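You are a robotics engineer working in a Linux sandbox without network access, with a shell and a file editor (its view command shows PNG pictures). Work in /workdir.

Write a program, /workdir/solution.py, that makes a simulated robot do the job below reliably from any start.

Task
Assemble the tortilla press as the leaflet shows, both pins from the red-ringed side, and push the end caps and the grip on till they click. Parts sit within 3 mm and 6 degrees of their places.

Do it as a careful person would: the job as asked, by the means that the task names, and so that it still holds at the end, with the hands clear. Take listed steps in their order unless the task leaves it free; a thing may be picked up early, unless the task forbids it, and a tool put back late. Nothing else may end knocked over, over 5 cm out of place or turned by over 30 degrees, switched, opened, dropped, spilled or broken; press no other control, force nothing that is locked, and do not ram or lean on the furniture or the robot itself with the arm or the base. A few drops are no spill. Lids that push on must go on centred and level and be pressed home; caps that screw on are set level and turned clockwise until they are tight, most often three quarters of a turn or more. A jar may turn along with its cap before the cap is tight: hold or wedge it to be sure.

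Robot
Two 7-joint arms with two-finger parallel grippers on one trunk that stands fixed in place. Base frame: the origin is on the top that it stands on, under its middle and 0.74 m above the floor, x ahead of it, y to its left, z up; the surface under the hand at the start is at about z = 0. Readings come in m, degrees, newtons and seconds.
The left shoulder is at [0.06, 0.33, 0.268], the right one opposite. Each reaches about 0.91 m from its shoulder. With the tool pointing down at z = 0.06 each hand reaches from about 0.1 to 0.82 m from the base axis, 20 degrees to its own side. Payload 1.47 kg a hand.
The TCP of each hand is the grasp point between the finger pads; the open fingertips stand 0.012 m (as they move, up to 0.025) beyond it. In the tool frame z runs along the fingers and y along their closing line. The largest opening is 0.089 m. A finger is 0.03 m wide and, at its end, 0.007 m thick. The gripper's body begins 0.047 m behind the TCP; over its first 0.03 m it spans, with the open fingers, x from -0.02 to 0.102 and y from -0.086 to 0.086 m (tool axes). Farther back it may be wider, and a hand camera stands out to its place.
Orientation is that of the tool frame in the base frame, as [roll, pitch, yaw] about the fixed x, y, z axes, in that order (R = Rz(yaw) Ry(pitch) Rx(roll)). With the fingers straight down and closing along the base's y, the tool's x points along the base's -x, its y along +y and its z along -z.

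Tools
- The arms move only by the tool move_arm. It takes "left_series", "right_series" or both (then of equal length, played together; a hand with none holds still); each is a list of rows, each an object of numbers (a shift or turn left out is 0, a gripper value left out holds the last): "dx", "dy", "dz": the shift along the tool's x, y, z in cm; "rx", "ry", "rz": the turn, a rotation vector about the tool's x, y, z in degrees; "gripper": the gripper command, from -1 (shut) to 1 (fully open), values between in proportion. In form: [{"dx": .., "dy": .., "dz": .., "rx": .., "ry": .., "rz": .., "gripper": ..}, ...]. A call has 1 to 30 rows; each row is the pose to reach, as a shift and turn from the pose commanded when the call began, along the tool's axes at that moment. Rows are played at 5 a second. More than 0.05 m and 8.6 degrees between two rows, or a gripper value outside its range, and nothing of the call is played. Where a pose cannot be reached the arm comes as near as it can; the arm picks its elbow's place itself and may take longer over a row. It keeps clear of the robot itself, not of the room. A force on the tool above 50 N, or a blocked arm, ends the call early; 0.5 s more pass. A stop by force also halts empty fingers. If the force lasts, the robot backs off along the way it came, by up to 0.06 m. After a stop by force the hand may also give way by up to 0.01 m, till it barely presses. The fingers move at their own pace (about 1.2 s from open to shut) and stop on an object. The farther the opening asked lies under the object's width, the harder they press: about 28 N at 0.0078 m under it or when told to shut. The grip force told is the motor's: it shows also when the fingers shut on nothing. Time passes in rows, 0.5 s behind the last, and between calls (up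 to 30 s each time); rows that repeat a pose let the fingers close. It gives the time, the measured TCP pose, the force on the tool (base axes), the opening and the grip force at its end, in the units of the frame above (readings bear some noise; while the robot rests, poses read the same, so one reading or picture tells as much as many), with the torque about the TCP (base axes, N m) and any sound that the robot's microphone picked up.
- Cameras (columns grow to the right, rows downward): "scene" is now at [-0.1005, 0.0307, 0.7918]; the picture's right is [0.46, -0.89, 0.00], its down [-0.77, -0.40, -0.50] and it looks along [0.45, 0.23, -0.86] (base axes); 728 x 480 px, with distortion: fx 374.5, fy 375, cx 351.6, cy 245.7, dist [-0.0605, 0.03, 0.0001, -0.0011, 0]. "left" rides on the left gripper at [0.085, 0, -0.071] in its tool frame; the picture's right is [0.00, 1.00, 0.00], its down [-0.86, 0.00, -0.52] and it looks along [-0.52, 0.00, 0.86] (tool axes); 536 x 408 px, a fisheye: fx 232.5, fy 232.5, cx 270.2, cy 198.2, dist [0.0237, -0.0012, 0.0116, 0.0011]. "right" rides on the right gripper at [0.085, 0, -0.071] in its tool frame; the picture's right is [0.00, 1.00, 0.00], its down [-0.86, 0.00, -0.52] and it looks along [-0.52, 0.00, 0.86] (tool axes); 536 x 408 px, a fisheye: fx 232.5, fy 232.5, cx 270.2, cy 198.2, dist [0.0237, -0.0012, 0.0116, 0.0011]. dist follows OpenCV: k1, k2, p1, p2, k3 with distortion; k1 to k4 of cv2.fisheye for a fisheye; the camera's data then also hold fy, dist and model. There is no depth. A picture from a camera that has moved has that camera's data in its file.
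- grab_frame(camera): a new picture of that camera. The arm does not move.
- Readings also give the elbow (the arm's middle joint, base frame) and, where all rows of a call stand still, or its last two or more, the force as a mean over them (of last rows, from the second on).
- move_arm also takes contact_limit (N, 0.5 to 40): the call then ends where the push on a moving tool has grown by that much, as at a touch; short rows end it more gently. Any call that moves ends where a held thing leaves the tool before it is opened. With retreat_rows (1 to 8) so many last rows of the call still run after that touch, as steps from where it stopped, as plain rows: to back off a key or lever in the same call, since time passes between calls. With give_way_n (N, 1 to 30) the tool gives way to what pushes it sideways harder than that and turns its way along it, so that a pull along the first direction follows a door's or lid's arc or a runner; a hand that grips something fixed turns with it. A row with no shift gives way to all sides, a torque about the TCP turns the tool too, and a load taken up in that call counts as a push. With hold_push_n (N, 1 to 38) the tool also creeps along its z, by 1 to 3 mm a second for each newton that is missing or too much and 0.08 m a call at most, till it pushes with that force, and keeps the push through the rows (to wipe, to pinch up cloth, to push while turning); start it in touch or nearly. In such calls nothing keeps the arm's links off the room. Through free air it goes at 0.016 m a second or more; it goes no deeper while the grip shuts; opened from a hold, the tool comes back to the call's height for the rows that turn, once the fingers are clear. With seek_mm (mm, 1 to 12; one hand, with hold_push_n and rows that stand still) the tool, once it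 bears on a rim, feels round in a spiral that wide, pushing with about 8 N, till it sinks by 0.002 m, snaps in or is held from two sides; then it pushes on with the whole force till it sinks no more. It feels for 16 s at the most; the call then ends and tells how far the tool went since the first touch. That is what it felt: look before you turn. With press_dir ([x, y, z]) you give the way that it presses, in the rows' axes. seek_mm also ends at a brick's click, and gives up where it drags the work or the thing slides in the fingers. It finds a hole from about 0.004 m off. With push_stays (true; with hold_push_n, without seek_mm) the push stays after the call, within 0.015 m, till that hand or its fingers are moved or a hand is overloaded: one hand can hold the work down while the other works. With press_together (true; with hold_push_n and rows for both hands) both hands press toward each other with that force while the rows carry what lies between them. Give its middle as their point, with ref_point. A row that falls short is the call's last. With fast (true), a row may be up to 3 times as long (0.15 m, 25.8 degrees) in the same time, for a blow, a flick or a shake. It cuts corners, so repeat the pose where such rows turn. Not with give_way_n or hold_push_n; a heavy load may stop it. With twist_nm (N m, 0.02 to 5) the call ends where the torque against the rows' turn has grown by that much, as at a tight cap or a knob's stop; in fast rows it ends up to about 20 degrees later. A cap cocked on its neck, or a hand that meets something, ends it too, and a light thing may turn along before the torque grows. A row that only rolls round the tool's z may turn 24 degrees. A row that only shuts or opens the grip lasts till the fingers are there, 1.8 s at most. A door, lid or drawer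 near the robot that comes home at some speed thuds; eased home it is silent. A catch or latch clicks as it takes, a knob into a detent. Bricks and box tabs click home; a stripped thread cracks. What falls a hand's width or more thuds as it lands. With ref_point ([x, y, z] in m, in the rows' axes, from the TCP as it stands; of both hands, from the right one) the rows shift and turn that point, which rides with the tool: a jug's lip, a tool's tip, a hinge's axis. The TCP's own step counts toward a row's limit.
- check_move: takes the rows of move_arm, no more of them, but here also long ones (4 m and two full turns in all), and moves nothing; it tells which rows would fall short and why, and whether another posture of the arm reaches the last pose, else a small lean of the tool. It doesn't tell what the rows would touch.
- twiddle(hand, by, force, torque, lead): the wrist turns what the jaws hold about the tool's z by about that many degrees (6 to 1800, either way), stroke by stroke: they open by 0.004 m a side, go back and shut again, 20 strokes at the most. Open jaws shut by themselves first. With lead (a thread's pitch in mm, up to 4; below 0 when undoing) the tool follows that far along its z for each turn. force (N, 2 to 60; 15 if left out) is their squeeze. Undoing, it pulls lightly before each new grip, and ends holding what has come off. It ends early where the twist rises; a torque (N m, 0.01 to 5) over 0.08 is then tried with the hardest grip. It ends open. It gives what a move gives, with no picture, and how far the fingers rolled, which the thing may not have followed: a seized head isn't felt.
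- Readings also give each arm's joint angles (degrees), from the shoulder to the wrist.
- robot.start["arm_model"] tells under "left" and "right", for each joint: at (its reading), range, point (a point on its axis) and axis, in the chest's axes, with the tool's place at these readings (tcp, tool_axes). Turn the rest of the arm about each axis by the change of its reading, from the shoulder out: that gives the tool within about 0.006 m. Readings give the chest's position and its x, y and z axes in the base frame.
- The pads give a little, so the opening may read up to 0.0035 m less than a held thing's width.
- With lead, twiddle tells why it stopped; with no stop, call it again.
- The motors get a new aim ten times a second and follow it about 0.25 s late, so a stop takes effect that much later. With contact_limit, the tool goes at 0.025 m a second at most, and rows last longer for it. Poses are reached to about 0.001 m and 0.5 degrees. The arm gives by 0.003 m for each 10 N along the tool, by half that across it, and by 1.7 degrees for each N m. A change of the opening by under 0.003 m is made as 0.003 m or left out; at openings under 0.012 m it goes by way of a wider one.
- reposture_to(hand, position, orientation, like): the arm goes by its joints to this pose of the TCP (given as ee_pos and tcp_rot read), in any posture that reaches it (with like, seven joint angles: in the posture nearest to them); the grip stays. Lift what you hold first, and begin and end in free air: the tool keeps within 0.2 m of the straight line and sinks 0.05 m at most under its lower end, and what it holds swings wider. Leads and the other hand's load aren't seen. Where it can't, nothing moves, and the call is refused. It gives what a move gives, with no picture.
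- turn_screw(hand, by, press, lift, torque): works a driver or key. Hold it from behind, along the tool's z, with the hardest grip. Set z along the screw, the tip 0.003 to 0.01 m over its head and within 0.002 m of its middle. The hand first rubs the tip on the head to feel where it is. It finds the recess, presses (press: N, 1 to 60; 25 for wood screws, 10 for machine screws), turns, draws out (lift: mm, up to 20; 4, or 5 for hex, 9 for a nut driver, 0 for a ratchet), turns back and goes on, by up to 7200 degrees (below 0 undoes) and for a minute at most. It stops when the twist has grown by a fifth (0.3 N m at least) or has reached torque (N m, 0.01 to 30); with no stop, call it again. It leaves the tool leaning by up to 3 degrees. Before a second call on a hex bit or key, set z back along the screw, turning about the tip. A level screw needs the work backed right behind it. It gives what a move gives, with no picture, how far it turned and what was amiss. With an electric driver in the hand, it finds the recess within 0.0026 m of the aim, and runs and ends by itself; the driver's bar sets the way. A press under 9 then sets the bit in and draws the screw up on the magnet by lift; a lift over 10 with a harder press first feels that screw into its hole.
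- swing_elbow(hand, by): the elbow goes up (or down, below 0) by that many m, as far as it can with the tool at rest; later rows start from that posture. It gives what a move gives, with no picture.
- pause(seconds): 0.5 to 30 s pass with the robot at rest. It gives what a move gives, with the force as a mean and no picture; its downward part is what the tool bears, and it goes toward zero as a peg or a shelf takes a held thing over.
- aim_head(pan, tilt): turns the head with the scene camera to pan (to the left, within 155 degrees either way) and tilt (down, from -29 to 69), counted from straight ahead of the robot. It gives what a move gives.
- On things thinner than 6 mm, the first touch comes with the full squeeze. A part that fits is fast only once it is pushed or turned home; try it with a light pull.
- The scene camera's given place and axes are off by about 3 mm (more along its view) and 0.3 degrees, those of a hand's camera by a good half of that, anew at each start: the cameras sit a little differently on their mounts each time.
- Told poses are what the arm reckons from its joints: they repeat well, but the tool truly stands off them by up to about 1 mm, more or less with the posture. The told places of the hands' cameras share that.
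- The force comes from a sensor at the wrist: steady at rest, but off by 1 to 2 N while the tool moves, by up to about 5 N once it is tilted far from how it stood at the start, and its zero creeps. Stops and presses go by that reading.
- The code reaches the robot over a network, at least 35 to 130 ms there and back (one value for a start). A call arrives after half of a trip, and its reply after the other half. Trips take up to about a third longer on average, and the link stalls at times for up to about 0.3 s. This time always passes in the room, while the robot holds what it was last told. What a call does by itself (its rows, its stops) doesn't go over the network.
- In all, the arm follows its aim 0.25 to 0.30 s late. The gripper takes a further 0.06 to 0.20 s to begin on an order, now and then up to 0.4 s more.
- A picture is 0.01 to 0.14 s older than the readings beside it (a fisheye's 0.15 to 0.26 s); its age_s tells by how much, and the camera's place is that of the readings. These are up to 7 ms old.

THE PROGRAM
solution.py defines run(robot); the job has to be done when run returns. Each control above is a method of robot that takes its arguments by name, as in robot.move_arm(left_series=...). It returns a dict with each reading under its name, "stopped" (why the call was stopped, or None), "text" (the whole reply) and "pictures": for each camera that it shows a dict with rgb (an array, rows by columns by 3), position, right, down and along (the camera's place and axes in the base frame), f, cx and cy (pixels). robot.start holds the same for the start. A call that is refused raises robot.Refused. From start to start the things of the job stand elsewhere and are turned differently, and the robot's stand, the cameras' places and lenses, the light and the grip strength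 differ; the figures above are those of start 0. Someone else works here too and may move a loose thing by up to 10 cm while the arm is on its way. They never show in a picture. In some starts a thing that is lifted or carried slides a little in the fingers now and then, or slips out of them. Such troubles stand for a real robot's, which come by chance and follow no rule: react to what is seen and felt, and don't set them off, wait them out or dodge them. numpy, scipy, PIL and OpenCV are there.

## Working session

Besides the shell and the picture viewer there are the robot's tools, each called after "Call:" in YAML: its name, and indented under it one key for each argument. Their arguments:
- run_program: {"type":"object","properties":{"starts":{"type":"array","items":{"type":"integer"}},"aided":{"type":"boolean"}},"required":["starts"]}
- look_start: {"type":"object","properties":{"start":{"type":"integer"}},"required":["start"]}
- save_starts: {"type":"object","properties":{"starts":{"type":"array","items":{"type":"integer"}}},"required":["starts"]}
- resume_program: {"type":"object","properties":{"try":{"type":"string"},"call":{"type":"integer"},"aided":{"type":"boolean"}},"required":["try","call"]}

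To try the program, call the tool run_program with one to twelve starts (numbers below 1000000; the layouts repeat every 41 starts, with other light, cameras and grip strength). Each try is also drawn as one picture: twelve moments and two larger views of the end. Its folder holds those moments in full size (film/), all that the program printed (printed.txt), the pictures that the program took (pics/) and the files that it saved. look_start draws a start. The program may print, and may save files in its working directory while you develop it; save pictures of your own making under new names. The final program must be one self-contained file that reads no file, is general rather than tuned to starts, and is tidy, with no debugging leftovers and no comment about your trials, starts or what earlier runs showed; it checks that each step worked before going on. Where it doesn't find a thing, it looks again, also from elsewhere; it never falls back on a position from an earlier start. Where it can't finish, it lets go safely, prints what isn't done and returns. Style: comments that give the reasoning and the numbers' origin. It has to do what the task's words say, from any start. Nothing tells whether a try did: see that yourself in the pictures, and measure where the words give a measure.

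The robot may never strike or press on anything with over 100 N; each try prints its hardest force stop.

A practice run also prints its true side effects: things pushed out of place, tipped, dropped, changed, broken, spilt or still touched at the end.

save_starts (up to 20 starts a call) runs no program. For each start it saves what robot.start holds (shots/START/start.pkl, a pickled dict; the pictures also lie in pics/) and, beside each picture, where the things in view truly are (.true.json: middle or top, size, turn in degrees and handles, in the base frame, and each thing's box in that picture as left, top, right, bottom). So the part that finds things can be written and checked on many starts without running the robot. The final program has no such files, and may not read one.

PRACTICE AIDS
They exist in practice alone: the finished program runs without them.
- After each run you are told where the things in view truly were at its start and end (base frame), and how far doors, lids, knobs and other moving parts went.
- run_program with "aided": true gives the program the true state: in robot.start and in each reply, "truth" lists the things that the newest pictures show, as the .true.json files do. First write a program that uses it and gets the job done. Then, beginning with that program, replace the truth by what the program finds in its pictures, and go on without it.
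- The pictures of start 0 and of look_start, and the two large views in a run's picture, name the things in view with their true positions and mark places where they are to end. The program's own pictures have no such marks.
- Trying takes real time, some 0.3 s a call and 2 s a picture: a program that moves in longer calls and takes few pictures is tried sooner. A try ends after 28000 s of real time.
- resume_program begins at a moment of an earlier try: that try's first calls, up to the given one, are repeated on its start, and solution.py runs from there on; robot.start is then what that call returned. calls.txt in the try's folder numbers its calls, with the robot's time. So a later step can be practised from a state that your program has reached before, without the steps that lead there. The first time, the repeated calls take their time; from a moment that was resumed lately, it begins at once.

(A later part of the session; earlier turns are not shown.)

```bash
cd /workdir && wc -l src/* && cat src/a_geom.py src/b_solids.py src/c_parts.py
```

```text
  110 src/a_geom.py
  114 src/b_solids.py
   52 src/c_parts.py
  181 src/d_camera.py
  111 src/e_search.py
  114 src/f_body.py
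  165 src/g_room.py
  197 src/h_arm.py
  198 src/i_plan.py
  258 src/j_sight.py
  327 src/k_job.py
 1827 total
import contextlib
import copy
import functools
import itertools

import cv2
import numpy as np
from scipy import ndimage
from scipy.spatial.transform import Rotation

MM = 0.001
UP = np.array([0.0, 0.0, 1.0])


# ----------------------------------------------------------------------------
# Poses (4 x 4 matrices; metres and degrees)
# ----------------------------------------------------------------------------

def pose(p=(0, 0, 0), rot=None):
    T = np.eye(4)
    T[:3, 3] = p
    if rot is not None:
        T[:3, :3] = rot
    return T


def shift(x=0.0, y=0.0, z=0.0):
    return pose((x, y, z))


def turn(axis, degrees):
    c, s = np.cos(np.radians(degrees)), np.sin(np.radians(degrees))
    i, j = {"x": (1, 2), "y": (2, 0), "z": (0, 1)}[axis]
    T = np.eye(4)
    T[i, i] = T[j, j] = c
    T[i, j], T[j, i] = -s, s
    return T


def flat(x, y, yaw, z=0.0):
    return shift(x, y, z) @ turn("z", yaw)


def inv(T):
    return pose(-T[:3, :3].T @ T[:3, 3], T[:3, :3].T)


def apply(T, points):
    return np.asarray(points, float) @ T[:3, :3].T + T[:3, 3]


def rotvec(R):
    return Rotation.from_matrix(R[:3, :3]).as_rotvec()


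def from_rotvec(v):
    return Rotation.from_rotvec(v).as_matrix()


def unit(v):
    v = np.asarray(v, float)
    return v / np.maximum(np.linalg.norm(v, axis=-1, keepdims=True), 1e-12)


def dot(a, b):
    return np.sum(a * b, -1, keepdims=True)


def across(v, axis):
    """The part of v at right angles to a unit axis."""
    return v - dot(v, axis) * axis


def wrap(degrees):
    return (degrees + 180.0) % 360.0 - 180.0


def heading(v):
    return float(np.degrees(np.arctan2(v[1], v[0])))


def yaw_of(T):
    return heading(T[:3, 0])


def level(T):
    """The level frame at T whose y is nearest to T's."""
    return flat(*T[:2, 3], heading(T[:3, 1]) - 90, T[2, 3])


def gap(A, B):
    """Distance (m) and angle (degrees) between two poses."""
    cos = (np.trace(A[:3, :3].T @ B[:3, :3]) - 1) / 2
    return float(np.linalg.norm(A[:3, 3] - B[:3, 3])), float(np.degrees(np.arccos(np.clip(cos, -1, 1))))


def blend(A, B, share):
    return pose(A[:3, 3] + share * (B[:3, 3] - A[:3, 3]),
                A[:3, :3] @ from_rotvec(share * rotvec(A[:3, :3].T @ B[:3, :3])))


def steps(A, B, length, angle=7.0):
    """Poses on the straight way from A to B, no farther apart than the length and the angle."""
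    count = int(max(np.ceil(np.divide(gap(A, B), (length, angle))).max(), 1))
    return [blend(A, B, (k + 1) / count) for k in range(count)]


def moved(T, by):
    """T shifted along the axes it is given in."""
    return pose(T[:3, 3] + np.asarray(by, float), T[:3, :3])


# ----------------------------------------------------------------------------
# Shapes: each thing is a set of convex solids, with sample points on their edges
# ----------------------------------------------------------------------------

class Solid:
    """A convex solid spanned by rings of corners (mm), all of equal count."""

    def __init__(self, rings, tone, creases=True):
        rings = np.asarray(rings, float) * MM
        count, sides = rings.shape[:2]
        self.tone, self.corners = tone, rings.reshape(-1, 3)
        self.middle = self.corners.mean(0)
        self.radius = np.linalg.norm(self.corners - self.middle, axis=1).max()
        ahead = np.roll(rings, -1, axis=1)

        def outward(normal, point):
            return unit(normal) * np.sign(np.sum(normal * (point - self.middle), -1, keepdims=True))

        wall = outward(np.cross(ahead[:-1] - rings[:-1], rings[1:] - rings[:-1]), rings[:-1])
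        ends = [outward(np.cross(r[1] - r[0], r[2] - r[1]), r[0]) for r in (rings[0], rings[-1])]
        self.normals = np.vstack([wall.reshape(-1, 3), ends])
        self.offsets = np.sum(self.normals * np.vstack([rings[:-1].reshape(-1, 3), rings[0, 0], rings[-1, 0]]), 1)
        faces = np.concatenate([np.tile(ends[0], (1, sides, 1)), wall, np.tile(ends[1], (1, sides, 1))])
        edges = [(rings[k, i], ahead[k, i], faces[k, i], faces[k + 1, i]) for k in range(count) for i in range(sides)]
        edges += [(rings[k, i], rings[k + 1, i], wall[k, i - 1], wall[k, i])
                  for k in range(count - 1) for i in range(sides)]
        # Faces that meet at under 60 degrees show no edge of their own, only an outline.
        self.edges = [(a, b, m, n, creases and m @ n < 0.5) for a, b, m, n in edges]


def box(xs, ys, zs, tone, creases=True):
    return Solid([[(xs[0], ys[0], z), (xs[1], ys[0], z), (xs[1], ys[1], z), (xs[0], ys[1], z)] for z in zs],
                 tone, creases)


def ring(axis, centre, place, radius, sides):
    angle = (np.arange(sides) + 0.5) * 2 * np.pi / sides
    k = "xyz".index(axis)
    points = np.tile(np.asarray(centre, float), (sides, 1))
    points[:, k] += place
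    points[:, (k + 1) % 3] += radius * np.cos(angle)
    points[:, (k + 2) % 3] += radius * np.sin(angle)
    return points


def lathe(axis, centre, profile, tone, sides=24, creases=True):
    """A solid of revolution; profile lists (place along the axis, radius)."""
    return Solid([ring(axis, centre, s, r, sides) for s, r in profile], tone, creases)


def mark(points, normal, closed=False):
    """Edges along points (mm) on a face with that normal: a recess, a hole's mouth."""
    points, normal = np.asarray(points, float) * MM, unit(normal)
    return [(a, b, normal, normal, True) for a, b in zip(points if closed else points[:-1], np.roll(points, -1, 0))]


class Shape:
    def __init__(self, solids, marks=(), spacing=1.5):
        self.solids = solids
        rows = []
        for k, edges in enumerate([solid.edges for solid in solids] + [marks]):
            for a, b, m, n, crease in edges:
                length = np.linalg.norm(b - a)
                count = max(1, int(round(length / (spacing * MM))))
                rows += [(*(a + (b - a) * (i + 0.5) / count), *((b - a) / length), *m, *n, crease, k, length / count)
                         for i in range(count)]
        rows = np.array(rows)
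        # Edges that lie on or inside another solid of the same thing can't be seen.
        seen = np.ones(len(rows), bool)
        for k, solid in enumerate(solids):
            outside = (rows[:, :3] @ solid.normals.T - solid.offsets).max(1) > 0.1 * MM
            seen &= outside | (rows[:, 13] == k) | (rows[:, 13] == len(solids))
        rows = rows[seen]
        self.points, self.tangents, self.left, self.right = (rows[:, i:i + 3] for i in (0, 3, 6, 9))
        self.crease, self.owner, self.length = rows[:, 12] > 0, rows[:, 13].astype(int), rows[:, 14]
        self.corners = np.vstack([s.corners for s in solids] or [self.points])
        self.low, self.high = self.corners.min(0), self.corners.max(0)
        # A thinner set of points, one in each cell of 12 mm, stands for the shape when it is carried.
        self.hull = self.points[np.unique(np.round(self.points / (12 * MM)), axis=0, return_index=True)[1]]

    def distance(self, points, within):
        """How far the points are from the shape at least; close to the truth if less than `within`."""
        result = np.linalg.norm(points - np.clip(points, self.low, self.high), axis=-1)
        near = result < within
        if near.any():
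            faces = np.min([(points[near] @ s.normals.T - s.offsets).max(1) for s in self.solids], 0)
            result[near] = np.where(faces < 0, faces, np.maximum(faces, result[near]))
        return result

    def hides(self, eye, points, skin=0.2 * MM):
        """Which points the shape hides from the eye (all in the shape's frame)."""
        hidden = np.zeros(len(points), bool)
        rays = points - eye
        for solid in self.solids:
            share = np.clip(rays @ (solid.middle - eye) / np.sum(rays * rays, 1), 0, 1)
            near = np.flatnonzero(np.linalg.norm(eye + share[:, None] * rays - solid.middle, axis=1) < solid.radius)
            if len(near):
                slope = rays[near] @ solid.normals.T
                room = solid.offsets - skin - solid.normals @ eye
                cross = room / np.where(np.abs(slope) < 1e-12, 1e-12, slope)
                enter = np.where(slope < 0, cross, 0).max(1)
                leave = np.where(slope >= 0, cross, 1).min(1)
                hidden[near[enter < np.minimum(leave, 1)]] = True
        return hidden

    def edges_from(self, eye):
        """The edge samples that show from the eye, and which of them are outline."""
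        to_eye = eye - self.points
        left, right = np.sum(self.left * to_eye, 1) > 0, np.sum(self.right * to_eye, 1) > 0
        index = np.flatnonzero((left != right) | (self.crease & left))
        index = index[~self.hides(eye, self.points[index])]
        return index, (left != right)[index]


# ----------------------------------------------------------------------------
# The parts (mm, measured by fitting these shapes to close pictures)
# The press's frame: origin on the table under the dish's middle, x to the red rings,
# y to the tall ears. Pins, caps and the grip have their x along their axis.
# ----------------------------------------------------------------------------

HINGE = (0, -115, 38)       # middle of the plate's hinge
PIVOT = (0, 115, 61)        # middle of the lever's hinge


def mouths(centre, faces, radius):
    return [e for x, side in faces for e in mark(ring("x", centre, x, radius, 16), (side, 0, 0), True)]


def base_shape():
    solids = [lathe("z", (0, 0, 0), [(15.5, 88), (25.5, 88)], "metal", 72),
              box((-22, 22), (-124.8, 124.8), (11.5, 22), "metal")]
    arc = np.radians(np.linspace(12, 348, 60))
    marks = mark(np.c_[80.2 * np.cos(arc), 80.2 * np.sin(arc), np.full(60, 25.5)], (0, 0, 1))
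    for centre, inner in ((HINGE, 13), (PIVOT, 7)):
        _, y, z = centre
        solids += [lathe("x", centre, [(-22, 9.7), (-21, 10.7), (-inner - 1, 10.7), (-inner, 9.7)], "metal"),
                   lathe("x", centre, [(inner, 9.7), (inner + 1, 10.7), (19, 10.7)], "metal"),
                   lathe("x", centre, [(19, 10.6), (21.7, 10.6), (22.7, 9.6)], "red")]
        solids += [box((s * inner, s * 22), (y - 9.7, y + 9.7), (22, z - 4.6), "metal") for s in (1, -1)]
        marks += mouths(centre, ((22.7, 1), (-22, -1), (inner, -1), (-inner, 1)), 6)
    return Shape(solids, marks, 2.0)


BASE = base_shape()
LINER = Shape([lathe("z", (0, 0, 0), [(0, 79.6), (3, 79.6)], "white", 72),
               box((70, 93), (-13, 13), (0, 3), "white"),
               box((92.3, 112.1), (-12.8, 12.8), (0, 20.5), "white")], (), 2.0)
PLATE = Shape([lathe("z", (0, 0, 0), [(0, 83.8), (4, 83.8)], "metal", 72),
               box((-7, 7), (-44.4, 59.3), (4, 25), "metal"),
               box((-11.3, 11.3), (-109, -70.2), (2.5, 14.6), "metal"),
               lathe("x", (0, -114.6, 11.5), [(-11.3, 8.6), (-10.3, 9.6), (10.3, 9.6), (11.3, 8.6)], "metal")],
              (), 2.0)
LEVER = Shape([box((-5.7, 5.7), (-173.8, -5), (-7.5, 7.5), "metal"),
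               lathe("x", (0, 0, 0), [(-5.7, 7.4), (-4.9, 8.2), (4.9, 8.2), (5.7, 7.4)], "metal"),
               lathe("y", (0, 0, 0), [(-234, 3.5), (-229.5, 5.5), (-173.8, 5.5)], "metal")],
              mouths((0, 0, 0), ((5.7, 1), (-5.7, -1)), 5), 2.0)
PIN = Shape([lathe("x", (0, 0, 0), [(0, 10), (16, 10), (17, 9)], "red"),
             lathe("x", (0, 0, 0), [(-60, 1.2), (-54, 3.7), (0, 3.7)], "metal")], (), 1.5)
CAP = Shape([lathe("x", (0, 0, 0), [(-18, 8.2), (-16, 10.2), (0, 10.2)], "black", 24, False)], (), 1.0)
GRIP = Shape([lathe("x", (0, 0, 0), [(-74.8, 7.3), (-68.5, 11.2), (0, 11.2)], "black", 24, False)], (), 1.5)

# The leaflet leans back on a stand; its origin is under its middle, with y pointing away from its face.
LEAFLET = Shape([Solid([[(x, -96.5, 0), (x, 96.5, 0), (x, 40, 265), (x, 36, 265)] for x in (-210, 210)], "white")],
                (), 6.0)
```

```bash
cd /workdir && cat src/d_camera.py src/e_search.py
```

```text
# ----------------------------------------------------------------------------
# Pictures, and fitting a shape's edges to them
# ----------------------------------------------------------------------------

class Picture:
    def __init__(self, data, frame=None):
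        self.rgb = np.ascontiguousarray(data["rgb"])
        self.height, self.width = self.rgb.shape[:2]
        self.fisheye = data["model"] == "fisheye"
        self.focal = np.array([data["f"], data["fy"]], float)
        self.centre = np.array([data["cx"], data["cy"]], float)
        self.dist = np.array(data["dist"], float)
        axes = Rotation.from_matrix(np.array([data[k] for k in ("right", "down", "along")], float).T).as_matrix()
        self.frame = pose(data["position"], axes) if frame is None else frame
        self.blind = np.zeros((self.height, self.width), bool)
        # Brightness and two colour differences. The latter count double: grey metal and
        # wood are often equally bright, and shadows have no colour edge.
        mix = np.array([[0.33, 0.34, 0.33], [1.0, 0.0, -1.0], [0.6, -1.2, 0.6]], np.float32)
        self.tones = cv2.GaussianBlur(self.rgb.astype(np.float32) @ mix.T, (0, 0), 0.6)
        if self.fisheye:
            rows, columns = np.ogrid[:self.height, :self.width]
            self.blind |= np.hypot(columns - self.centre[0], rows - self.centre[1]) > 260

    def colours(self):
        """Per pixel, from 0 to 1: not wood, red, black. The wood itself serves as the white card:
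        its yellowness lies about 0.5 above that of all the parts, whatever the light."""
        r, g, b = cv2.split(cv2.GaussianBlur(self.rgb.astype(np.float32), (0, 0), 0.7) + 4)
        yellow, red, light = np.log((r + g) / (2 * b)), np.log(r / g), (r + g + b) / 3
        wood = (yellow > 0.36) & (red < 0.5) & (light > 35) & ~self.blind
        if not wood.any():
            wood = ~self.blind
        red = np.clip((red - np.median(red[wood]) - 0.2) / 0.3, 0, 1)
        grey = np.clip((np.median(yellow[wood]) - 0.15 - yellow) / 0.2, 0, 1)
        dark = np.clip((0.62 - light / np.median(light[wood])) / 0.2, 0, 1)
        return cv2.merge([np.maximum(grey, red), red, dark * np.minimum(2 * grey, 1) * (1 - red)])

    def covered(self, bodies, margin=2):
        """The blind pixels, and those that convex bodies (each given by points) cover."""
        mask = np.zeros((self.height, self.width), np.uint8)
        for points in bodies:
            if ((points - self.frame[:3, 3]) @ self.frame[:3, 2] > 0).any():
                cv2.fillConvexPoly(mask, cv2.convexHull(np.round(self.project(points)).astype(np.int32)), 1)
        return self.blind | (cv2.dilate(mask, np.ones((2 * margin + 1,) * 2, np.uint8)) > 0)

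    def cover(self, bodies):
        self.blind = self.covered(bodies)

    def cover_balls(self, middles, radii):
        eye, rims = self.frame[:3, 3], []
        angles = np.linspace(0, 2 * np.pi, 16, endpoint=False)[:, None]
        for middle, radius in zip(middles, radii):
            ray = unit(middle - eye)
            spread = np.arcsin(min(radius / np.linalg.norm(middle - eye), 0.8))
            if np.arccos(ray @ self.frame[:3, 2]) - spread < 1.15:
                u = unit(np.cross(ray, self.frame[:3, 0] + 0.37 * self.frame[:3, 1]))
                rims.append(eye + ray + np.tan(spread) * (np.cos(angles) * u + np.sin(angles) * np.cross(ray, u)))
        self.cover(rims)

    def project(self, points):
        x, y, z = np.moveaxis((points - self.frame[:3, 3]) @ self.frame[:3, :3], -1, 0)
        k = self.dist
        if self.fisheye:
            r = np.maximum(np.hypot(x, y), 1e-12)
            t = np.minimum(np.arctan2(r, z), 1.6)
            t2 = t * t
            s = t * (1 + t2 * (k[0] + t2 * (k[1] + t2 * (k[2] + t2 * k[3])))) / r
            return np.stack([x * s, y * s], -1) * self.focal + self.centre
        z = np.maximum(z, 0.3 * np.hypot(x, y) + 1e-9)
        x, y = x / z, y / z
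        r2 = x * x + y * y
        s = 1 + r2 * (k[0] + r2 * (k[1] + r2 * k[4]))
        return np.stack([x * s + 2 * k[2] * x * y + k[3] * (r2 + 2 * x * x),
                         y * s + k[2] * (r2 + 2 * y * y) + 2 * k[3] * x * y], -1) * self.focal + self.centre

    def density(self, points, normal):
        """About how many pixels the picture has for a square millimetre of a face at each point."""
        rays = self.frame[:3, 3] - points
        return (self.focal[0] * MM) ** 2 * np.maximum(rays @ normal, 0) / np.linalg.norm(rays, axis=-1) ** 3

    def shows(self, pixels, blind=None, border=3):
        blind = self.blind if blind is None else blind
        u, v = np.round(np.moveaxis(pixels, -1, 0)).astype(int)
        inside = (u >= border) & (v >= border) & (u < self.width - border) & (v < self.height - border)
        return inside & ~blind[np.clip(v, 0, self.height - 1), np.clip(u, 0, self.width - 1)]

    @staticmethod
    def sample(image, pixels):
        grid = pixels.reshape(len(pixels), -1, 2).astype(np.float32)
        values = cv2.remap(image, grid, None, cv2.INTER_LINEAR, borderMode=cv2.BORDER_REPLICATE)
        return values.reshape(pixels.shape[:-1] + image.shape[2:])


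class Edges:
    """The edges of a shape at pose T @ offset that show in a picture, with the picture's edges near each."""

    def __init__(self, picture, shape, T, reach, screens=(), offset=np.eye(4)):
        self.picture = picture
        eye, T = picture.frame[:3, 3], T @ offset
        index, outline = shape.edges_from(apply(inv(T), eye))
        points = apply(T, shape.points[index])
        pixels = picture.project(points)
        along = picture.project(points + 1e-4 * shape.tangents[index] @ T[:3, :3].T) - pixels
        keep = picture.shows(pixels)
        for other, place in screens:
            keep &= ~other.hides(apply(inv(place), eye), apply(inv(place), points), skin=-0.6 * MM)
        self.index, self.pixels, along = index[keep], pixels[keep], along[keep]
        self.points = apply(offset, shape.points[self.index])
        # A sample counts by the picture length it stands for, up to 3 pixels.
        span = np.linalg.norm(along, axis=1) / 1e-4 * shape.length[self.index]
        self.weight = np.minimum(span / 3, 1) * np.where(outline[keep], 1.0, 0.6)
        along = unit(along)
        self.normals = np.stack([-along[:, 1], along[:, 0]], 1)
        self.offsets = self.strength = np.zeros((len(self.index), 1))
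        if len(self.index):
            self.search(along, reach)

    def search(self, along, reach):
        steps = np.arange(-2 * reach - 2, 2 * reach + 3) * 0.5
        grid = (self.pixels[:, None, None] + steps[None, :, None, None] * self.normals[:, None, None]
                + np.array([-1.0, 0.0, 1.0])[None, None, :, None] * along[:, None, None])
        profile = self.picture.sample(self.picture.tones, grid).mean(2)
        slope = np.linalg.norm(profile[:, 2:] - profile[:, :-2], axis=2)
        slope /= 20 + 0.8 * profile[:, 1:-1, 0].mean(1, keepdims=True)
        a, b, c = slope[:, :-2], slope[:, 1:-1], slope[:, 2:]
        peaks = np.where((b > a) & (b >= c), b, 0)
        places = steps[2:-2] + 0.25 * (c - a) / np.maximum(2 * b - a - c, 1e-9) * (peaks > 0)
        best = np.argsort(-peaks, axis=1)[:, :4]
        self.offsets = np.take_along_axis(places, best, 1)
        # Grain and the seams of the wood stay under 2 % a pixel; 12 % is a clear edge.
        self.strength = np.clip((np.take_along_axis(peaks, best, 1) - 0.02) / 0.10, 0, 1.5)

    def miss(self, T):
        return np.sum((self.picture.project(apply(T, self.points)) - self.pixels) * self.normals, 1)

    def pull(self, T, blur):
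        """Per sample: how far (pixels) the nearby edges pull, how surely, and how well one matches."""
        away = self.offsets - self.miss(T)[:, None]
        match = self.strength * np.exp(-0.5 * (away / blur) ** 2)
        total = match.sum(1)
        return np.sum(match * away, 1) / np.maximum(total, 1e-9), self.weight * total / (total + 0.15), total


class Fit:
    """The pose near T at which a shape's edges match the pictures best.

    spread tells how far the pose may be off along and about the axes of the pivot (mm, degrees; 0 holds it),
    reach how far to look for edges (pixels). Screens (shape, pose) hide edges; riders (shape, offset) move
    along and count too. score is the share of the expected edges that were found, count their amount."""

    def __init__(self, shape, T, pictures, spread, reach=8, screens=(), pivot=None, riders=()):
        pivot = level(T) if pivot is None else pivot
        spread = np.array(spread, float) * ([MM] * 3 + [np.pi / 180] * 3)
        basis, held, bodies = np.diag(spread)[:, spread > 0], inv(pivot) @ T, [(shape, np.eye(4)), *riders]

        def place(x):
            return pivot @ pose(basis[:3] @ x, from_rotvec(basis[3:] @ x)) @ held

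        def edges_near(T, reach):
            return [Edges(picture, own, T, reach, [*screens, *((s, T @ o) for s, o in bodies if o is not offset)], offset)
                    for picture in pictures for own, offset in bodies]

        x = np.zeros(basis.shape[1])
        for blur in [b for b in (8, 5, 3, 2) if b <= reach / 2] + [1.2, 0.7]:
            seen = edges_near(T, int(max(3, 2.2 * blur)))
            for _ in range(4):
                normal, push, nudged = np.eye(len(x)), -x, [place(x + d) for d in 1e-3 * np.eye(len(x))]
                for edges in seen:
                    away, weight, _ = edges.pull(T, blur)
                    here = edges.miss(T)
                    slope = np.stack([edges.miss(other) - here for other in nudged], 1) / 1e-3
                    # Neighbouring samples err alike, so each counts as if it were 2 pixels off.
                    weighted = slope.T * weight / max(blur, 2.0) ** 2
                    normal, push = normal + weighted @ slope, push + weighted @ away
                x = x + np.linalg.solve(normal, push)
                T = place(x)
        self.pose, seen = T, edges_near(T, 3)
        self.count = sum(e.weight.sum() for e in seen)
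        self.score = sum(e.weight @ np.minimum(e.pull(T, 0.9)[2], 1) for e in seen) / max(self.count, 1e-9)


# ----------------------------------------------------------------------------
# Searching: the pictures are laid onto the table and compared with each thing's footprint
# ----------------------------------------------------------------------------

NOT_WOOD, RED, BLACK = range(3)


class Plan:
    """What the pictures show of a level plane, seen from above. `frame` is its middle."""

    def __init__(self, pictures, frame, half, cell=3 * MM, screens=()):
        self.frame, self.cell = frame, cell
        x, y = np.meshgrid(*(np.arange(-int(h / cell), int(h / cell) + 1) * cell for h in half))
        self.points = apply(frame, np.stack([x, y, 0 * x], -1))
        total, weights = np.zeros(x.shape + (3,), np.float32), np.zeros(x.shape, np.float32)
        bodies = [apply(T, solid.corners) for shape, T in screens for solid in shape.solids]
        for picture in pictures:
            pixels = picture.project(self.points)
            # The picture that has the most pixels for a spot decides it almost alone.
            weight = picture.density(self.points, UP) ** 3 * picture.shows(pixels, picture.covered(bodies))
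            total += weight[..., None] * picture.sample(picture.colours, pixels)
            weights += weight
        self.seen, self.density = weights > 0, np.cbrt(weights)
        self.colours = total / np.maximum(weights, 1e-30)[..., None]

    def footprint(self, shape, T, size, tone=None):
        """The cells that a shape at T covers, in a square round the plan's origin."""
        mask = np.zeros((2 * size + 1,) * 2, np.uint8)
        for solid in shape.solids:
            if tone in (None, solid.tone):
                corners = apply(T, solid.corners)[:, :2] / self.cell + size
                cv2.fillConvexPoly(mask, cv2.convexHull(np.round(16 * corners).astype(np.int32)), 1, shift=4)
        return mask

    def matches(self, shape, middle, channel, allowed, count, step):
        """The likeliest places of a shape's middle: where its colour fills its footprint and not the fringe
        around it. Gives (score, x, y, yaws), with the better yaws first."""
        size = int(np.linalg.norm(shape.corners - middle, axis=1).max() / self.cell) + 6
        yaws, scores = np.arange(0, 360, step), []
        for yaw in yaws:
            inside = self.footprint(shape, turn("z", yaw) @ pose(-middle), size, "red" if channel == RED else None)
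            fringe = cv2.dilate(inside, np.ones((9, 9), np.uint8)) - cv2.dilate(inside, np.ones((3, 3), np.uint8))
            kernel = (inside / inside.sum() - fringe / fringe.sum()).astype(np.float32)
            scores.append(cv2.filter2D(self.colours[..., channel], -1, kernel, borderType=cv2.BORDER_CONSTANT))
        scores = np.array(scores)
        best, found = np.where(allowed, scores.max(0), -1), []
        for _ in range(count):
            row, column = np.unravel_index(best.argmax(), best.shape)
            by_yaw = scores[:, row, column]
            peaks = np.flatnonzero((by_yaw >= np.roll(by_yaw, 1)) & (by_yaw >= np.roll(by_yaw, -1)))
            found.append((float(best[row, column]), *self.points[row, column, :2],
                          yaws[peaks[np.argsort(-by_yaw[peaks])]] + yaw_of(self.frame)))
            apart = max(0.02, 0.5 * (shape.high - shape.low)[:2].min())
            best[np.linalg.norm(self.points - self.points[row, column], axis=-1) < apart] = -1
        return found


def best_run(values):
    """The stretch of values with the largest sum."""
    sums = np.r_[0, np.cumsum(values)]
    end = np.argmax(sums - np.minimum.accumulate(sums))
    return slice(np.argmin(sums[:end + 1]), end)


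class Table:
    """The top: the rectangle that holds the most wood and the least of anything else."""

    def __init__(self, pictures):
        plan = Plan(pictures, shift(0.3, 0, 0), (1.2, 1.2), 6 * MM)
        # Things on the table hide much of it, so what isn't wood counts for less.
        votes = np.where(plan.seen, np.where(plan.colours[..., NOT_WOOD] < 0.3, 1.0, -0.25), -0.01)
        middle, most = len(votes) // 2, -np.inf
        for angle in range(90):
            turned = cv2.warpAffine(votes, cv2.getRotationMatrix2D((middle, middle), angle, 1), votes.shape,
                                    borderValue=-1)
            rows = slice(middle - 40, middle + 40)
            for _ in range(3):
                columns = best_run(turned[rows].sum(0))
                rows = best_run(turned[:, columns].sum(1))
            if turned[rows, columns].sum() > most:
                most = turned[rows, columns].sum()
                ends = (np.array([[columns.start, rows.start], [columns.stop, rows.stop]]) - middle - 0.5) * plan.cell
                self.frame = plan.frame @ turn("z", angle) @ shift(*ends.mean(0))
                self.half = (ends[1] - ends[0]) / 2

    def inside(self, points):
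        """How far the points are from the nearest edge (below 0 beyond it)."""
        return np.min(self.half - np.abs(apply(inv(self.frame), points)[..., :2]), -1)

    def face(self, leaflet):
        """Turns the frame's y to the wall, which is behind the leaflet."""
        quarters = round(wrap(yaw_of(leaflet) - yaw_of(self.frame)) / 90)
        self.frame, self.half = self.frame @ turn("z", 90 * quarters), np.roll(self.half, quarters)

    def from_wall(self, points):
        return self.half[1] - apply(inv(self.frame), points)[..., 1]


def find_leaflet(pictures, table):
    """Its lower edge is the only long straight border of the wood inside the table."""
    plan = Plan(pictures, table.frame, table.half, 5 * MM)
    strip, fits = Shape([box((-210, 210), (-25, 25), (0, 1), "white")], (), 500), []
    for score, x, y, yaws in plan.matches(strip, 0 * UP, NOT_WOOD, table.inside(plan.points) > 0.09, 4, 3):
        for yaw in (yaws[0], yaws[0] + 180):
            T = flat(x, y, yaw) @ shift(0, 0.072, 0)
            if T[:2, 1] @ (x, y) > 0:
                fits.append(Fit(LEAFLET, T, pictures, (20, 20, 0, 0, 0, 5), 16))
                fits[-1].score *= score
    return max(fits, key=lambda fit: fit.score)
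```

```bash
cd /workdir && cat src/f_body.py src/g_room.py
```

```text
# ----------------------------------------------------------------------------
# The robot's own body (lengths from its arm_model; girths from its pictures, rounded up)
# ----------------------------------------------------------------------------

SHOULDER = {"left": np.array([0.06, 0.33, 0.268]), "right": np.array([0.06, -0.33, 0.268])}
OTHER = {"left": "right", "right": "left"}
OPEN = 0.0889               # the widest opening
UPPER_ARM, FOREARM = 0.2977, 0.3512
FOREARM_KINK = np.radians(12.75)    # between the forearm's tube and the line from elbow to wrist
COLUMN = Shape([lathe("z", (0, 0, 0), [(0, 66), (20, 66)], "white", 12),
                lathe("z", (0, 0, 0), [(20, 50), (190, 50)], "white", 12),
                lathe("z", (0, 0, 0), [(190, 60), (230, 72), (330, 72)], "white", 12)], (), 50)
POLE = Shape([lathe("z", (0, 0, 0), [(0, 56), (40, 56)], "black", 12),
              box((-130, 65), (-25, 25), (0, 100), "black"),
              Solid([ring("z", (x, 0, 0), z, 30, 12) for x, z in ((0, 40), (-150, 700))], "black")], (), 50)

# A hand's camera in its tool frame, and the outline of the wide open fingers as it sees them (mm).
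CAMERA = pose((0.085, 0, -0.0703), turn("y", -31.164)[:3, :3] @ turn("z", 90)[:3, :3])
FINGER_EDGES = Shape([], [edge for s in (1, -1) for ends in (
    [(-15, 44.75, -20), (-15, 44.8, 9)], [(-12, 44.7, 11.5), (11, 44.7, 11.5)], [(15, 47, 11.23), (15, 50.2, 11.23)],
    [(15, 52.2, 3), (15, 52.2, 10)], [(15, 53.3, -19), (15, 52.6, -3)])
    for edge in mark(np.multiply(ends, (1, s, 1)) - CAMERA[:3, 3] / MM, (1, 0, -1))], 1.0)


def fingertip(opening):
    """How far the fingertips stand beyond the TCP: they swing on links of 55 mm."""
    return np.sqrt(0.055 ** 2 - (opening / 2 - 0.009) ** 2) - 0.030


def upright(p, yaw, lean=0.0):
    """A tool pose with the fingers down and the camera towards yaw; leaning lowers the camera."""
    return pose(p) @ turn("z", yaw) @ turn("y", lean) @ turn("x", 180)


def hand_balls(opening):
    """Balls (x, y, z, radius) that fill the hand, in the tool frame. The fingers' come first."""
    h, t = opening / 2 / MM, fingertip(opening) / MM
    half = [(x, h + 4, t - back, 4.5) for x in (-11, 0, 11) for back in (4, 13, 24)]
    half += [(x, h + 9, t - 23, 8) for x in (-6, 6)]
    half += [(0, h + 20, t - 44, 22), (0, h / 2 + 28, t / 2 - 60, 25), (0, 15, -84, 42), (0, 12, -115, 45)]
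    balls = [(x, s * y, z, r) for x, y, z, r in half for s in (1, -1)]
    balls += [(82, 0, -72, 28), (62, 0, -105, 28), (45, 0, -135, 28), (0, 0, -155, 50), (0, 0, -200, 50),
              (0, 0, -247, 52)]
    return np.array(balls) * MM


def hand_outline(opening):
    """Convex pieces (points in the tool frame) of what a hand's camera sees of its own hand."""
    h, t = opening / 2 / MM, fingertip(opening) / MM
    pad = [(x, h + y, t - back) for x in (-15, 15) for y in (0, 8) for back in (0, 36)]
    back = [(x, h + y, t - back) for x in (-12, 12) for y in (4, 15) for back in (17, 40)]
    knuckle = [(x, h + y, t - back) for x in (-16, 16) for y, back in ((4, 36), (8, 31), (20, 33), (4, 50))]
    link = knuckle + [(x, y, -62) for x in (-16, 16) for y in (h / 2 + 4, 44 + h / 2)]
    pieces = [np.array(piece) * (1, s, 1) for piece in (pad, back, link) for s in (1, -1)]
    pieces += [np.array([(x, y, z) for x, z in ((20, -47), (60, -90)) for y in (k, k + 20)])
               for k in range(-60, 60, 20)]
    return [piece * MM for piece in pieces]


FINGER_BALLS, HAND_BALLS = 26, len(hand_balls(OPEN))
ARM_BALLS = HAND_BALLS + 10


class Posture:
    """An arm at one or more tool poses. Unless its place is given, the elbow stands as high as it can."""

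    def __init__(self, side, poses, opening=OPEN, elbow=None):
        self.poses = np.reshape(poses, (-1, 4, 4))
        self.shoulder, self.opening = SHOULDER[side], opening
        x, z, tcp = self.poses[:, :3, 0], self.poses[:, :3, 2], self.poses[:, :3, 3]
        # The wrist's middle lies 247 mm behind the TCP and 76 mm aside, towards the elbow.
        top = tcp - 0.247 * z
        out = unit(across((top - self.shoulder) * (1, 1, 0), z))
        for _ in range(3):
            self.wrist = top - 0.076 * out
            line = unit(self.wrist - self.shoulder)
            span = dot(self.wrist - self.shoulder, line)
            cos = np.clip((UPPER_ARM ** 2 + span ** 2 - FOREARM ** 2) / (2 * UPPER_ARM * span), -1, 1)
            self.elbow = self.shoulder + UPPER_ARM * (cos * line + np.sqrt(1 - cos ** 2) * unit(across(UP, line)))
            if elbow is not None:
                self.elbow = np.tile(elbow, (len(z), 1))
            self.tube = unit(self.wrist - self.elbow)
            outer = unit(across(self.elbow - self.shoulder, self.tube))
            self.tube = np.cos(FOREARM_KINK) * self.tube - np.sin(FOREARM_KINK) * outer
            bent = across(self.tube, z)
            out = unit(bent) * np.where(dot(bent, out) < 0, -1, 1)
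        self.span = span[:, 0]
        self.bend = np.degrees(np.arctan2(dot(self.tube, out), dot(self.tube, z)))[:, 0]
        self.roll = np.degrees(np.arctan2(dot(np.cross(x, out), z), dot(x, out)))[:, 0]

    def slack(self):
        """How far (m) each pose is inside the reach. The arm stretches to 0.649 m and folds to 0.132 m
        from shoulder to wrist, and a wrist that is nearly straight would spin round."""
        return np.minimum(np.minimum(0.640 - self.span, self.span - 0.150), (self.bend - 10) * 0.004)

    def balls(self):
        """Middles (poses x balls x 3) and radii, from the fingers to the upper arm."""
        hand = hand_balls(self.opening)
        middles = hand[:, :3] @ self.poses[:, :3, :3].transpose(0, 2, 1) + self.poses[:, None, :3, 3]
        links = [self.wrist - back * self.tube for back in (0, 0.07, 0.14, 0.21, 0.28)]
        links += [self.shoulder + share * (self.elbow - self.shoulder) for share in (1, 0.75, 0.5, 0.25, 0)]
        radii = [0.06, 0.06, 0.055, 0.055, 0.065, 0.09, 0.07, 0.07, 0.085, 0.10]
        return np.concatenate([middles, np.stack(links, 1)], 1), np.r_[hand[:, 3], radii]


def apart(balls, others):
    """The narrowest gap between two arms, for each pose of the one and each of the other."""
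    (middles, radii), (other_middles, other_radii) = balls, others
    middles, radii = middles[:, FINGER_BALLS - 4:], radii[FINGER_BALLS - 4:]
    other_middles, other_radii = other_middles[:, FINGER_BALLS - 4:], other_radii[FINGER_BALLS - 4:]
    away = np.linalg.norm(middles[:, None, :, None] - other_middles[None, :, None, :], axis=-1)
    return (away - radii[:, None] - other_radii).min((2, 3))


# ----------------------------------------------------------------------------
# The things, how they are gripped, and the room that they leave for the arms
# ----------------------------------------------------------------------------

class Mishap(Exception):
    """A step went wrong in a way that another attempt may put right."""


def grasps(point, yaws, leans, depth, width):
    """Tool poses in a part's frame (mm), with the camera towards each of the yaws.

    The 30 mm wide pads reach `depth` below the point and, at the height of the part's flank,
    15 mm ahead of it, however they lean. That keeps them off the table and off the ears."""
    result = []
    for yaw, lean in itertools.product(yaws, leans):
        leaning, angle, rise = upright((0, 0, 0), 0, lean), np.radians(abs(lean)), depth + 4.5
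        corner = apply(leaning, (np.copysign(15, lean), 0, fingertip(width * MM) / MM))
        ahead = rise * np.tan(angle) if lean >= 0 else min(rise / np.tan(angle), 30 * np.cos(angle))
        tcp = np.array([15 - ahead, 0, -depth]) - corner
        result.append(pose(np.array(point) * MM) @ turn("z", yaw) @ pose(tcp * MM) @ leaning)
    return result


class Kind:
    """A sort of part. `stances` are the ways it lies, first that on the bare table; `level` is the height
    of its outline and `width` what the jaws read on it. With the `fitting` grasps the camera sees the end
    that has to go in; the `other` ones only serve to lay it somewhere handier."""

    def __init__(self, name, shape, colour=NOT_WOOD, stances=(np.eye(4),), level=0, width=0, fitting=(), other=()):
        self.name, self.shape, self.colour, self.stances = name, shape, colour, stances
        self.level, self.width = level * MM, width * MM
        self.fitting, self.grasps = list(fitting), list(fitting) + list(other)
        self.opening = self.width + 14 * MM
        # The middle of what shows in its colour, about which it is turned in a search.
        shown = np.vstack([s.corners for s in shape.solids if colour != RED or s.tone == "red"])
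        self.middle = (shown.min(0) + shown.max(0)) / 2 * (1, 1, 0)
        self.size = np.ptp(shown, axis=0)[:2].min()

    def lying(self, x, y, yaw, stance=0):
        T = self.stances[stance]
        return flat(x, y, yaw) @ moved(T, -apply(T, self.middle) * (1, 1, 0))

    def turned(self, T, degrees):
        """T turned round on the spot."""
        spot = pose(apply(T, self.middle))
        return spot @ turn("z", degrees) @ inv(spot) @ T


FORWARD, LEANS = (0, 12, 24, 35), (0, 12, -12, 24, -24, 35, -35)
BASES = Kind("base", BASE, level=24)
LINERS = Kind("liner", LINER, NOT_WOOD, [shift()], 3, 26, grasps((102, 0, 13), [180], LEANS, 8, 26),
              grasps((102, 0, 13), [0], LEANS, 8, 26))
# The plate weighs 5 N, so it is gripped over its centre of mass, 8 mm towards the lug.
PLATES = Kind("plate", PLATE, NOT_WOOD, [shift()], 4, 15.9, grasps((0, -8, 15), [-90, 90], LEANS, 8, 16))
LEVERS = Kind("lever", LEVER, NOT_WOOD, [shift(z=0.008)], 10, 12,
              grasps((0, -80, 0), [90], (0, 12, -12, 24, 35), 5, 12),
              [G for y in (-80, -130) for G in grasps((0, y, 0), [90, -90], FORWARD, 5, 12)])
# A pin lies level on its rest; on the table its tip sinks.
PINS = Kind("pin", PIN, RED, [shift(z=0.01) @ turn("y", -6.6), shift(z=0.0195)], 16, 19.3,
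            grasps((17.5, 0, 0), [180], LEANS, 13, 20) + grasps((17.5, 0, 0), [180], FORWARD, 7.5, 20),
            grasps((9, 0, 0), [0], FORWARD, 7.5, 20))
CAPS = Kind("cap", CAP, BLACK, [shift(z=0.01)], 10, 20.7, grasps((-17.5, 0, 0), [0], FORWARD, 7.5, 21),
            grasps((-9, 0, 0), [0, 90, 180, -90], FORWARD, 7.5, 21))
GRIPS = Kind("grip", GRIP, BLACK, [shift(z=0.011)], 11, 22, grasps((-50, 0, 0), [0], (0, 12, -12, 24), 8, 21),
             grasps((-37, 0, 0), [0, 180], FORWARD, 8, 21))
LEAFLETS = Kind("leaflet", LEAFLET)
# The wooden rest under the pins, from the middle between their heads.
RESTS = Kind("pin rest", Shape([box((-53, -3), (-50, 50), (0, 22), "wood")], (), 10))


class Thing:
    """Something on the table, or riding on a carrier: a hand, or the base."""

    def __init__(self, kind, T=None):
        self.kind, self.name, self.shape = kind, kind.name, kind.shape
        self.carrier, self.offset = None, T
        self.inspected, self.home = False, None

    @property
    def pose(self):
        return self.offset if self.carrier is None else self.carrier.pose @ self.offset

    @property
    def middle(self):
        return apply(self.pose, self.kind.middle)

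    def put(self, T, carrier=None):
        self.carrier, self.offset = carrier, T if carrier is None else inv(carrier.pose) @ T


def ramp(value, enough):
    """0 where there is enough, rising to 1 where there is nothing."""
    return np.clip(1 - value / enough, 0, None) ** 2


class Room:
    BESIDE = 0.22       # what stands beside the table (a stove) may be this high

    def __init__(self):
        self.table, self.missed = None, {side: [] for side in SHOULDER}
        self.leaflet, self.rest, self.base = Thing(LEAFLETS), Thing(RESTS), Thing(BASES)
        self.parts = [Thing(kind) for kind in (LINERS, PLATES, LEVERS, GRIPS, PINS, PINS, CAPS, CAPS)]

    @property
    def things(self):
        return [t for t in [self.leaflet, self.rest, self.base] + self.parts if t.offset is not None]

    @property
    def press(self):
        return [self.base] + [part for part in self.parts if part.carrier is self.base]

    @property
    def standing(self):
        return [t for t in self.things if t.carrier in (None, self.base)]

    def distance(self, points, but=()):
        """How far points on the table are from its edge, the robot's feet and the things on it."""
        fixed = [(COLUMN, shift(*shoulder[:2])) for shoulder in SHOULDER.values()] + [(POLE, np.eye(4))]
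        fixed += [(t.shape, t.pose) for t in self.standing if t not in but]
        return np.min([self.table.inside(points)] + [s.distance(apply(inv(T), points), 0.06) for s, T in fixed], 0)

    def clearance(self, posture, touching=(), load=None):
        """Per pose, the narrowest gap round the arm. Fingers may come close to the table and to the
        `touching` things."""
        middles, radii = posture.balls()
        if load is not None:
            hull = apply(load.offset, load.shape.hull) @ posture.poses[:, :3, :3].transpose(0, 2, 1)
            middles = np.concatenate([hull + posture.poses[:, None, :3, 3], middles], 1)
            radii = np.r_[np.zeros(hull.shape[1]), radii]
        tips = len(radii) - ARM_BALLS + FINGER_BALLS
        hand = len(radii) - ARM_BALLS + HAND_BALLS
        gaps = middles[..., 2] - radii
        gaps[:, :tips][gaps[:, :tips] > 1.5 * MM] = np.inf
        beside = np.maximum(self.table.inside(middles[:, :hand]), middles[:, :hand, 2] - self.BESIDE)
        gaps[:, :hand] = np.minimum(gaps[:, :hand], beside - radii[:hand])
        gaps = np.minimum(gaps, self.table.from_wall(middles) - radii)
        # The robot keeps an arm 130 mm from the middle of the other's shoulder.
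        for shoulder in SHOULDER.values():
            if shoulder is not posture.shoulder:
                gaps = np.minimum(gaps, np.linalg.norm(middles - shoulder, axis=-1) - radii - 0.127)
        solids = [(COLUMN, shift(*s[:2]), slice(hand if s is posture.shoulder else None)) for s in SHOULDER.values()]
        solids += [(POLE, np.eye(4), slice(None))]
        solids += [(t.shape, t.pose, slice(tips if t in touching else 0, None)) for t in self.standing]
        for shape, T, balls in solids:
            away = shape.distance(apply(inv(T), middles[:, balls]), radii[balls] + 0.03) - radii[balls]
            gaps[:, balls] = np.minimum(gaps[:, balls], away)
        return gaps.min(1)

    def strain(self, side, poses, opening, touching=()):
        """Per pose, how awkward it is: 0 if easy, about 1 at some limit, infinite beyond it."""
        shape, poses = np.shape(poses)[:-2], np.reshape(poses, (-1, 4, 4))
        posture = Posture(side, poses, opening)
        slack, cost = posture.slack(), np.full(len(poses), np.inf)
        able = slack > 0
        if able.any():
            free = self.clearance(Posture(side, poses[able], opening), touching) - 3 * MM
            cost[able] = np.where(free > 0, ramp(free, 0.014), np.inf)
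        # Where the arm has failed to get once, it is sent again only for want of another way.
        for T in self.missed[side]:
            cost += 4 * ((np.linalg.norm(poses[:, :3, 3] - T[:3, 3], axis=1) < 0.03)
                         & (np.sum(poses[:, :3, :3] * T[:3, :3], (1, 2)) > 1 + 2 * np.cos(np.radians(10))))
        # The last joint ends at 175 degrees; beyond it the elbow has to swing out.
        return (cost + ramp(slack, 0.03) + ramp(180 - np.abs(posture.roll), 25)).reshape(shape)
```

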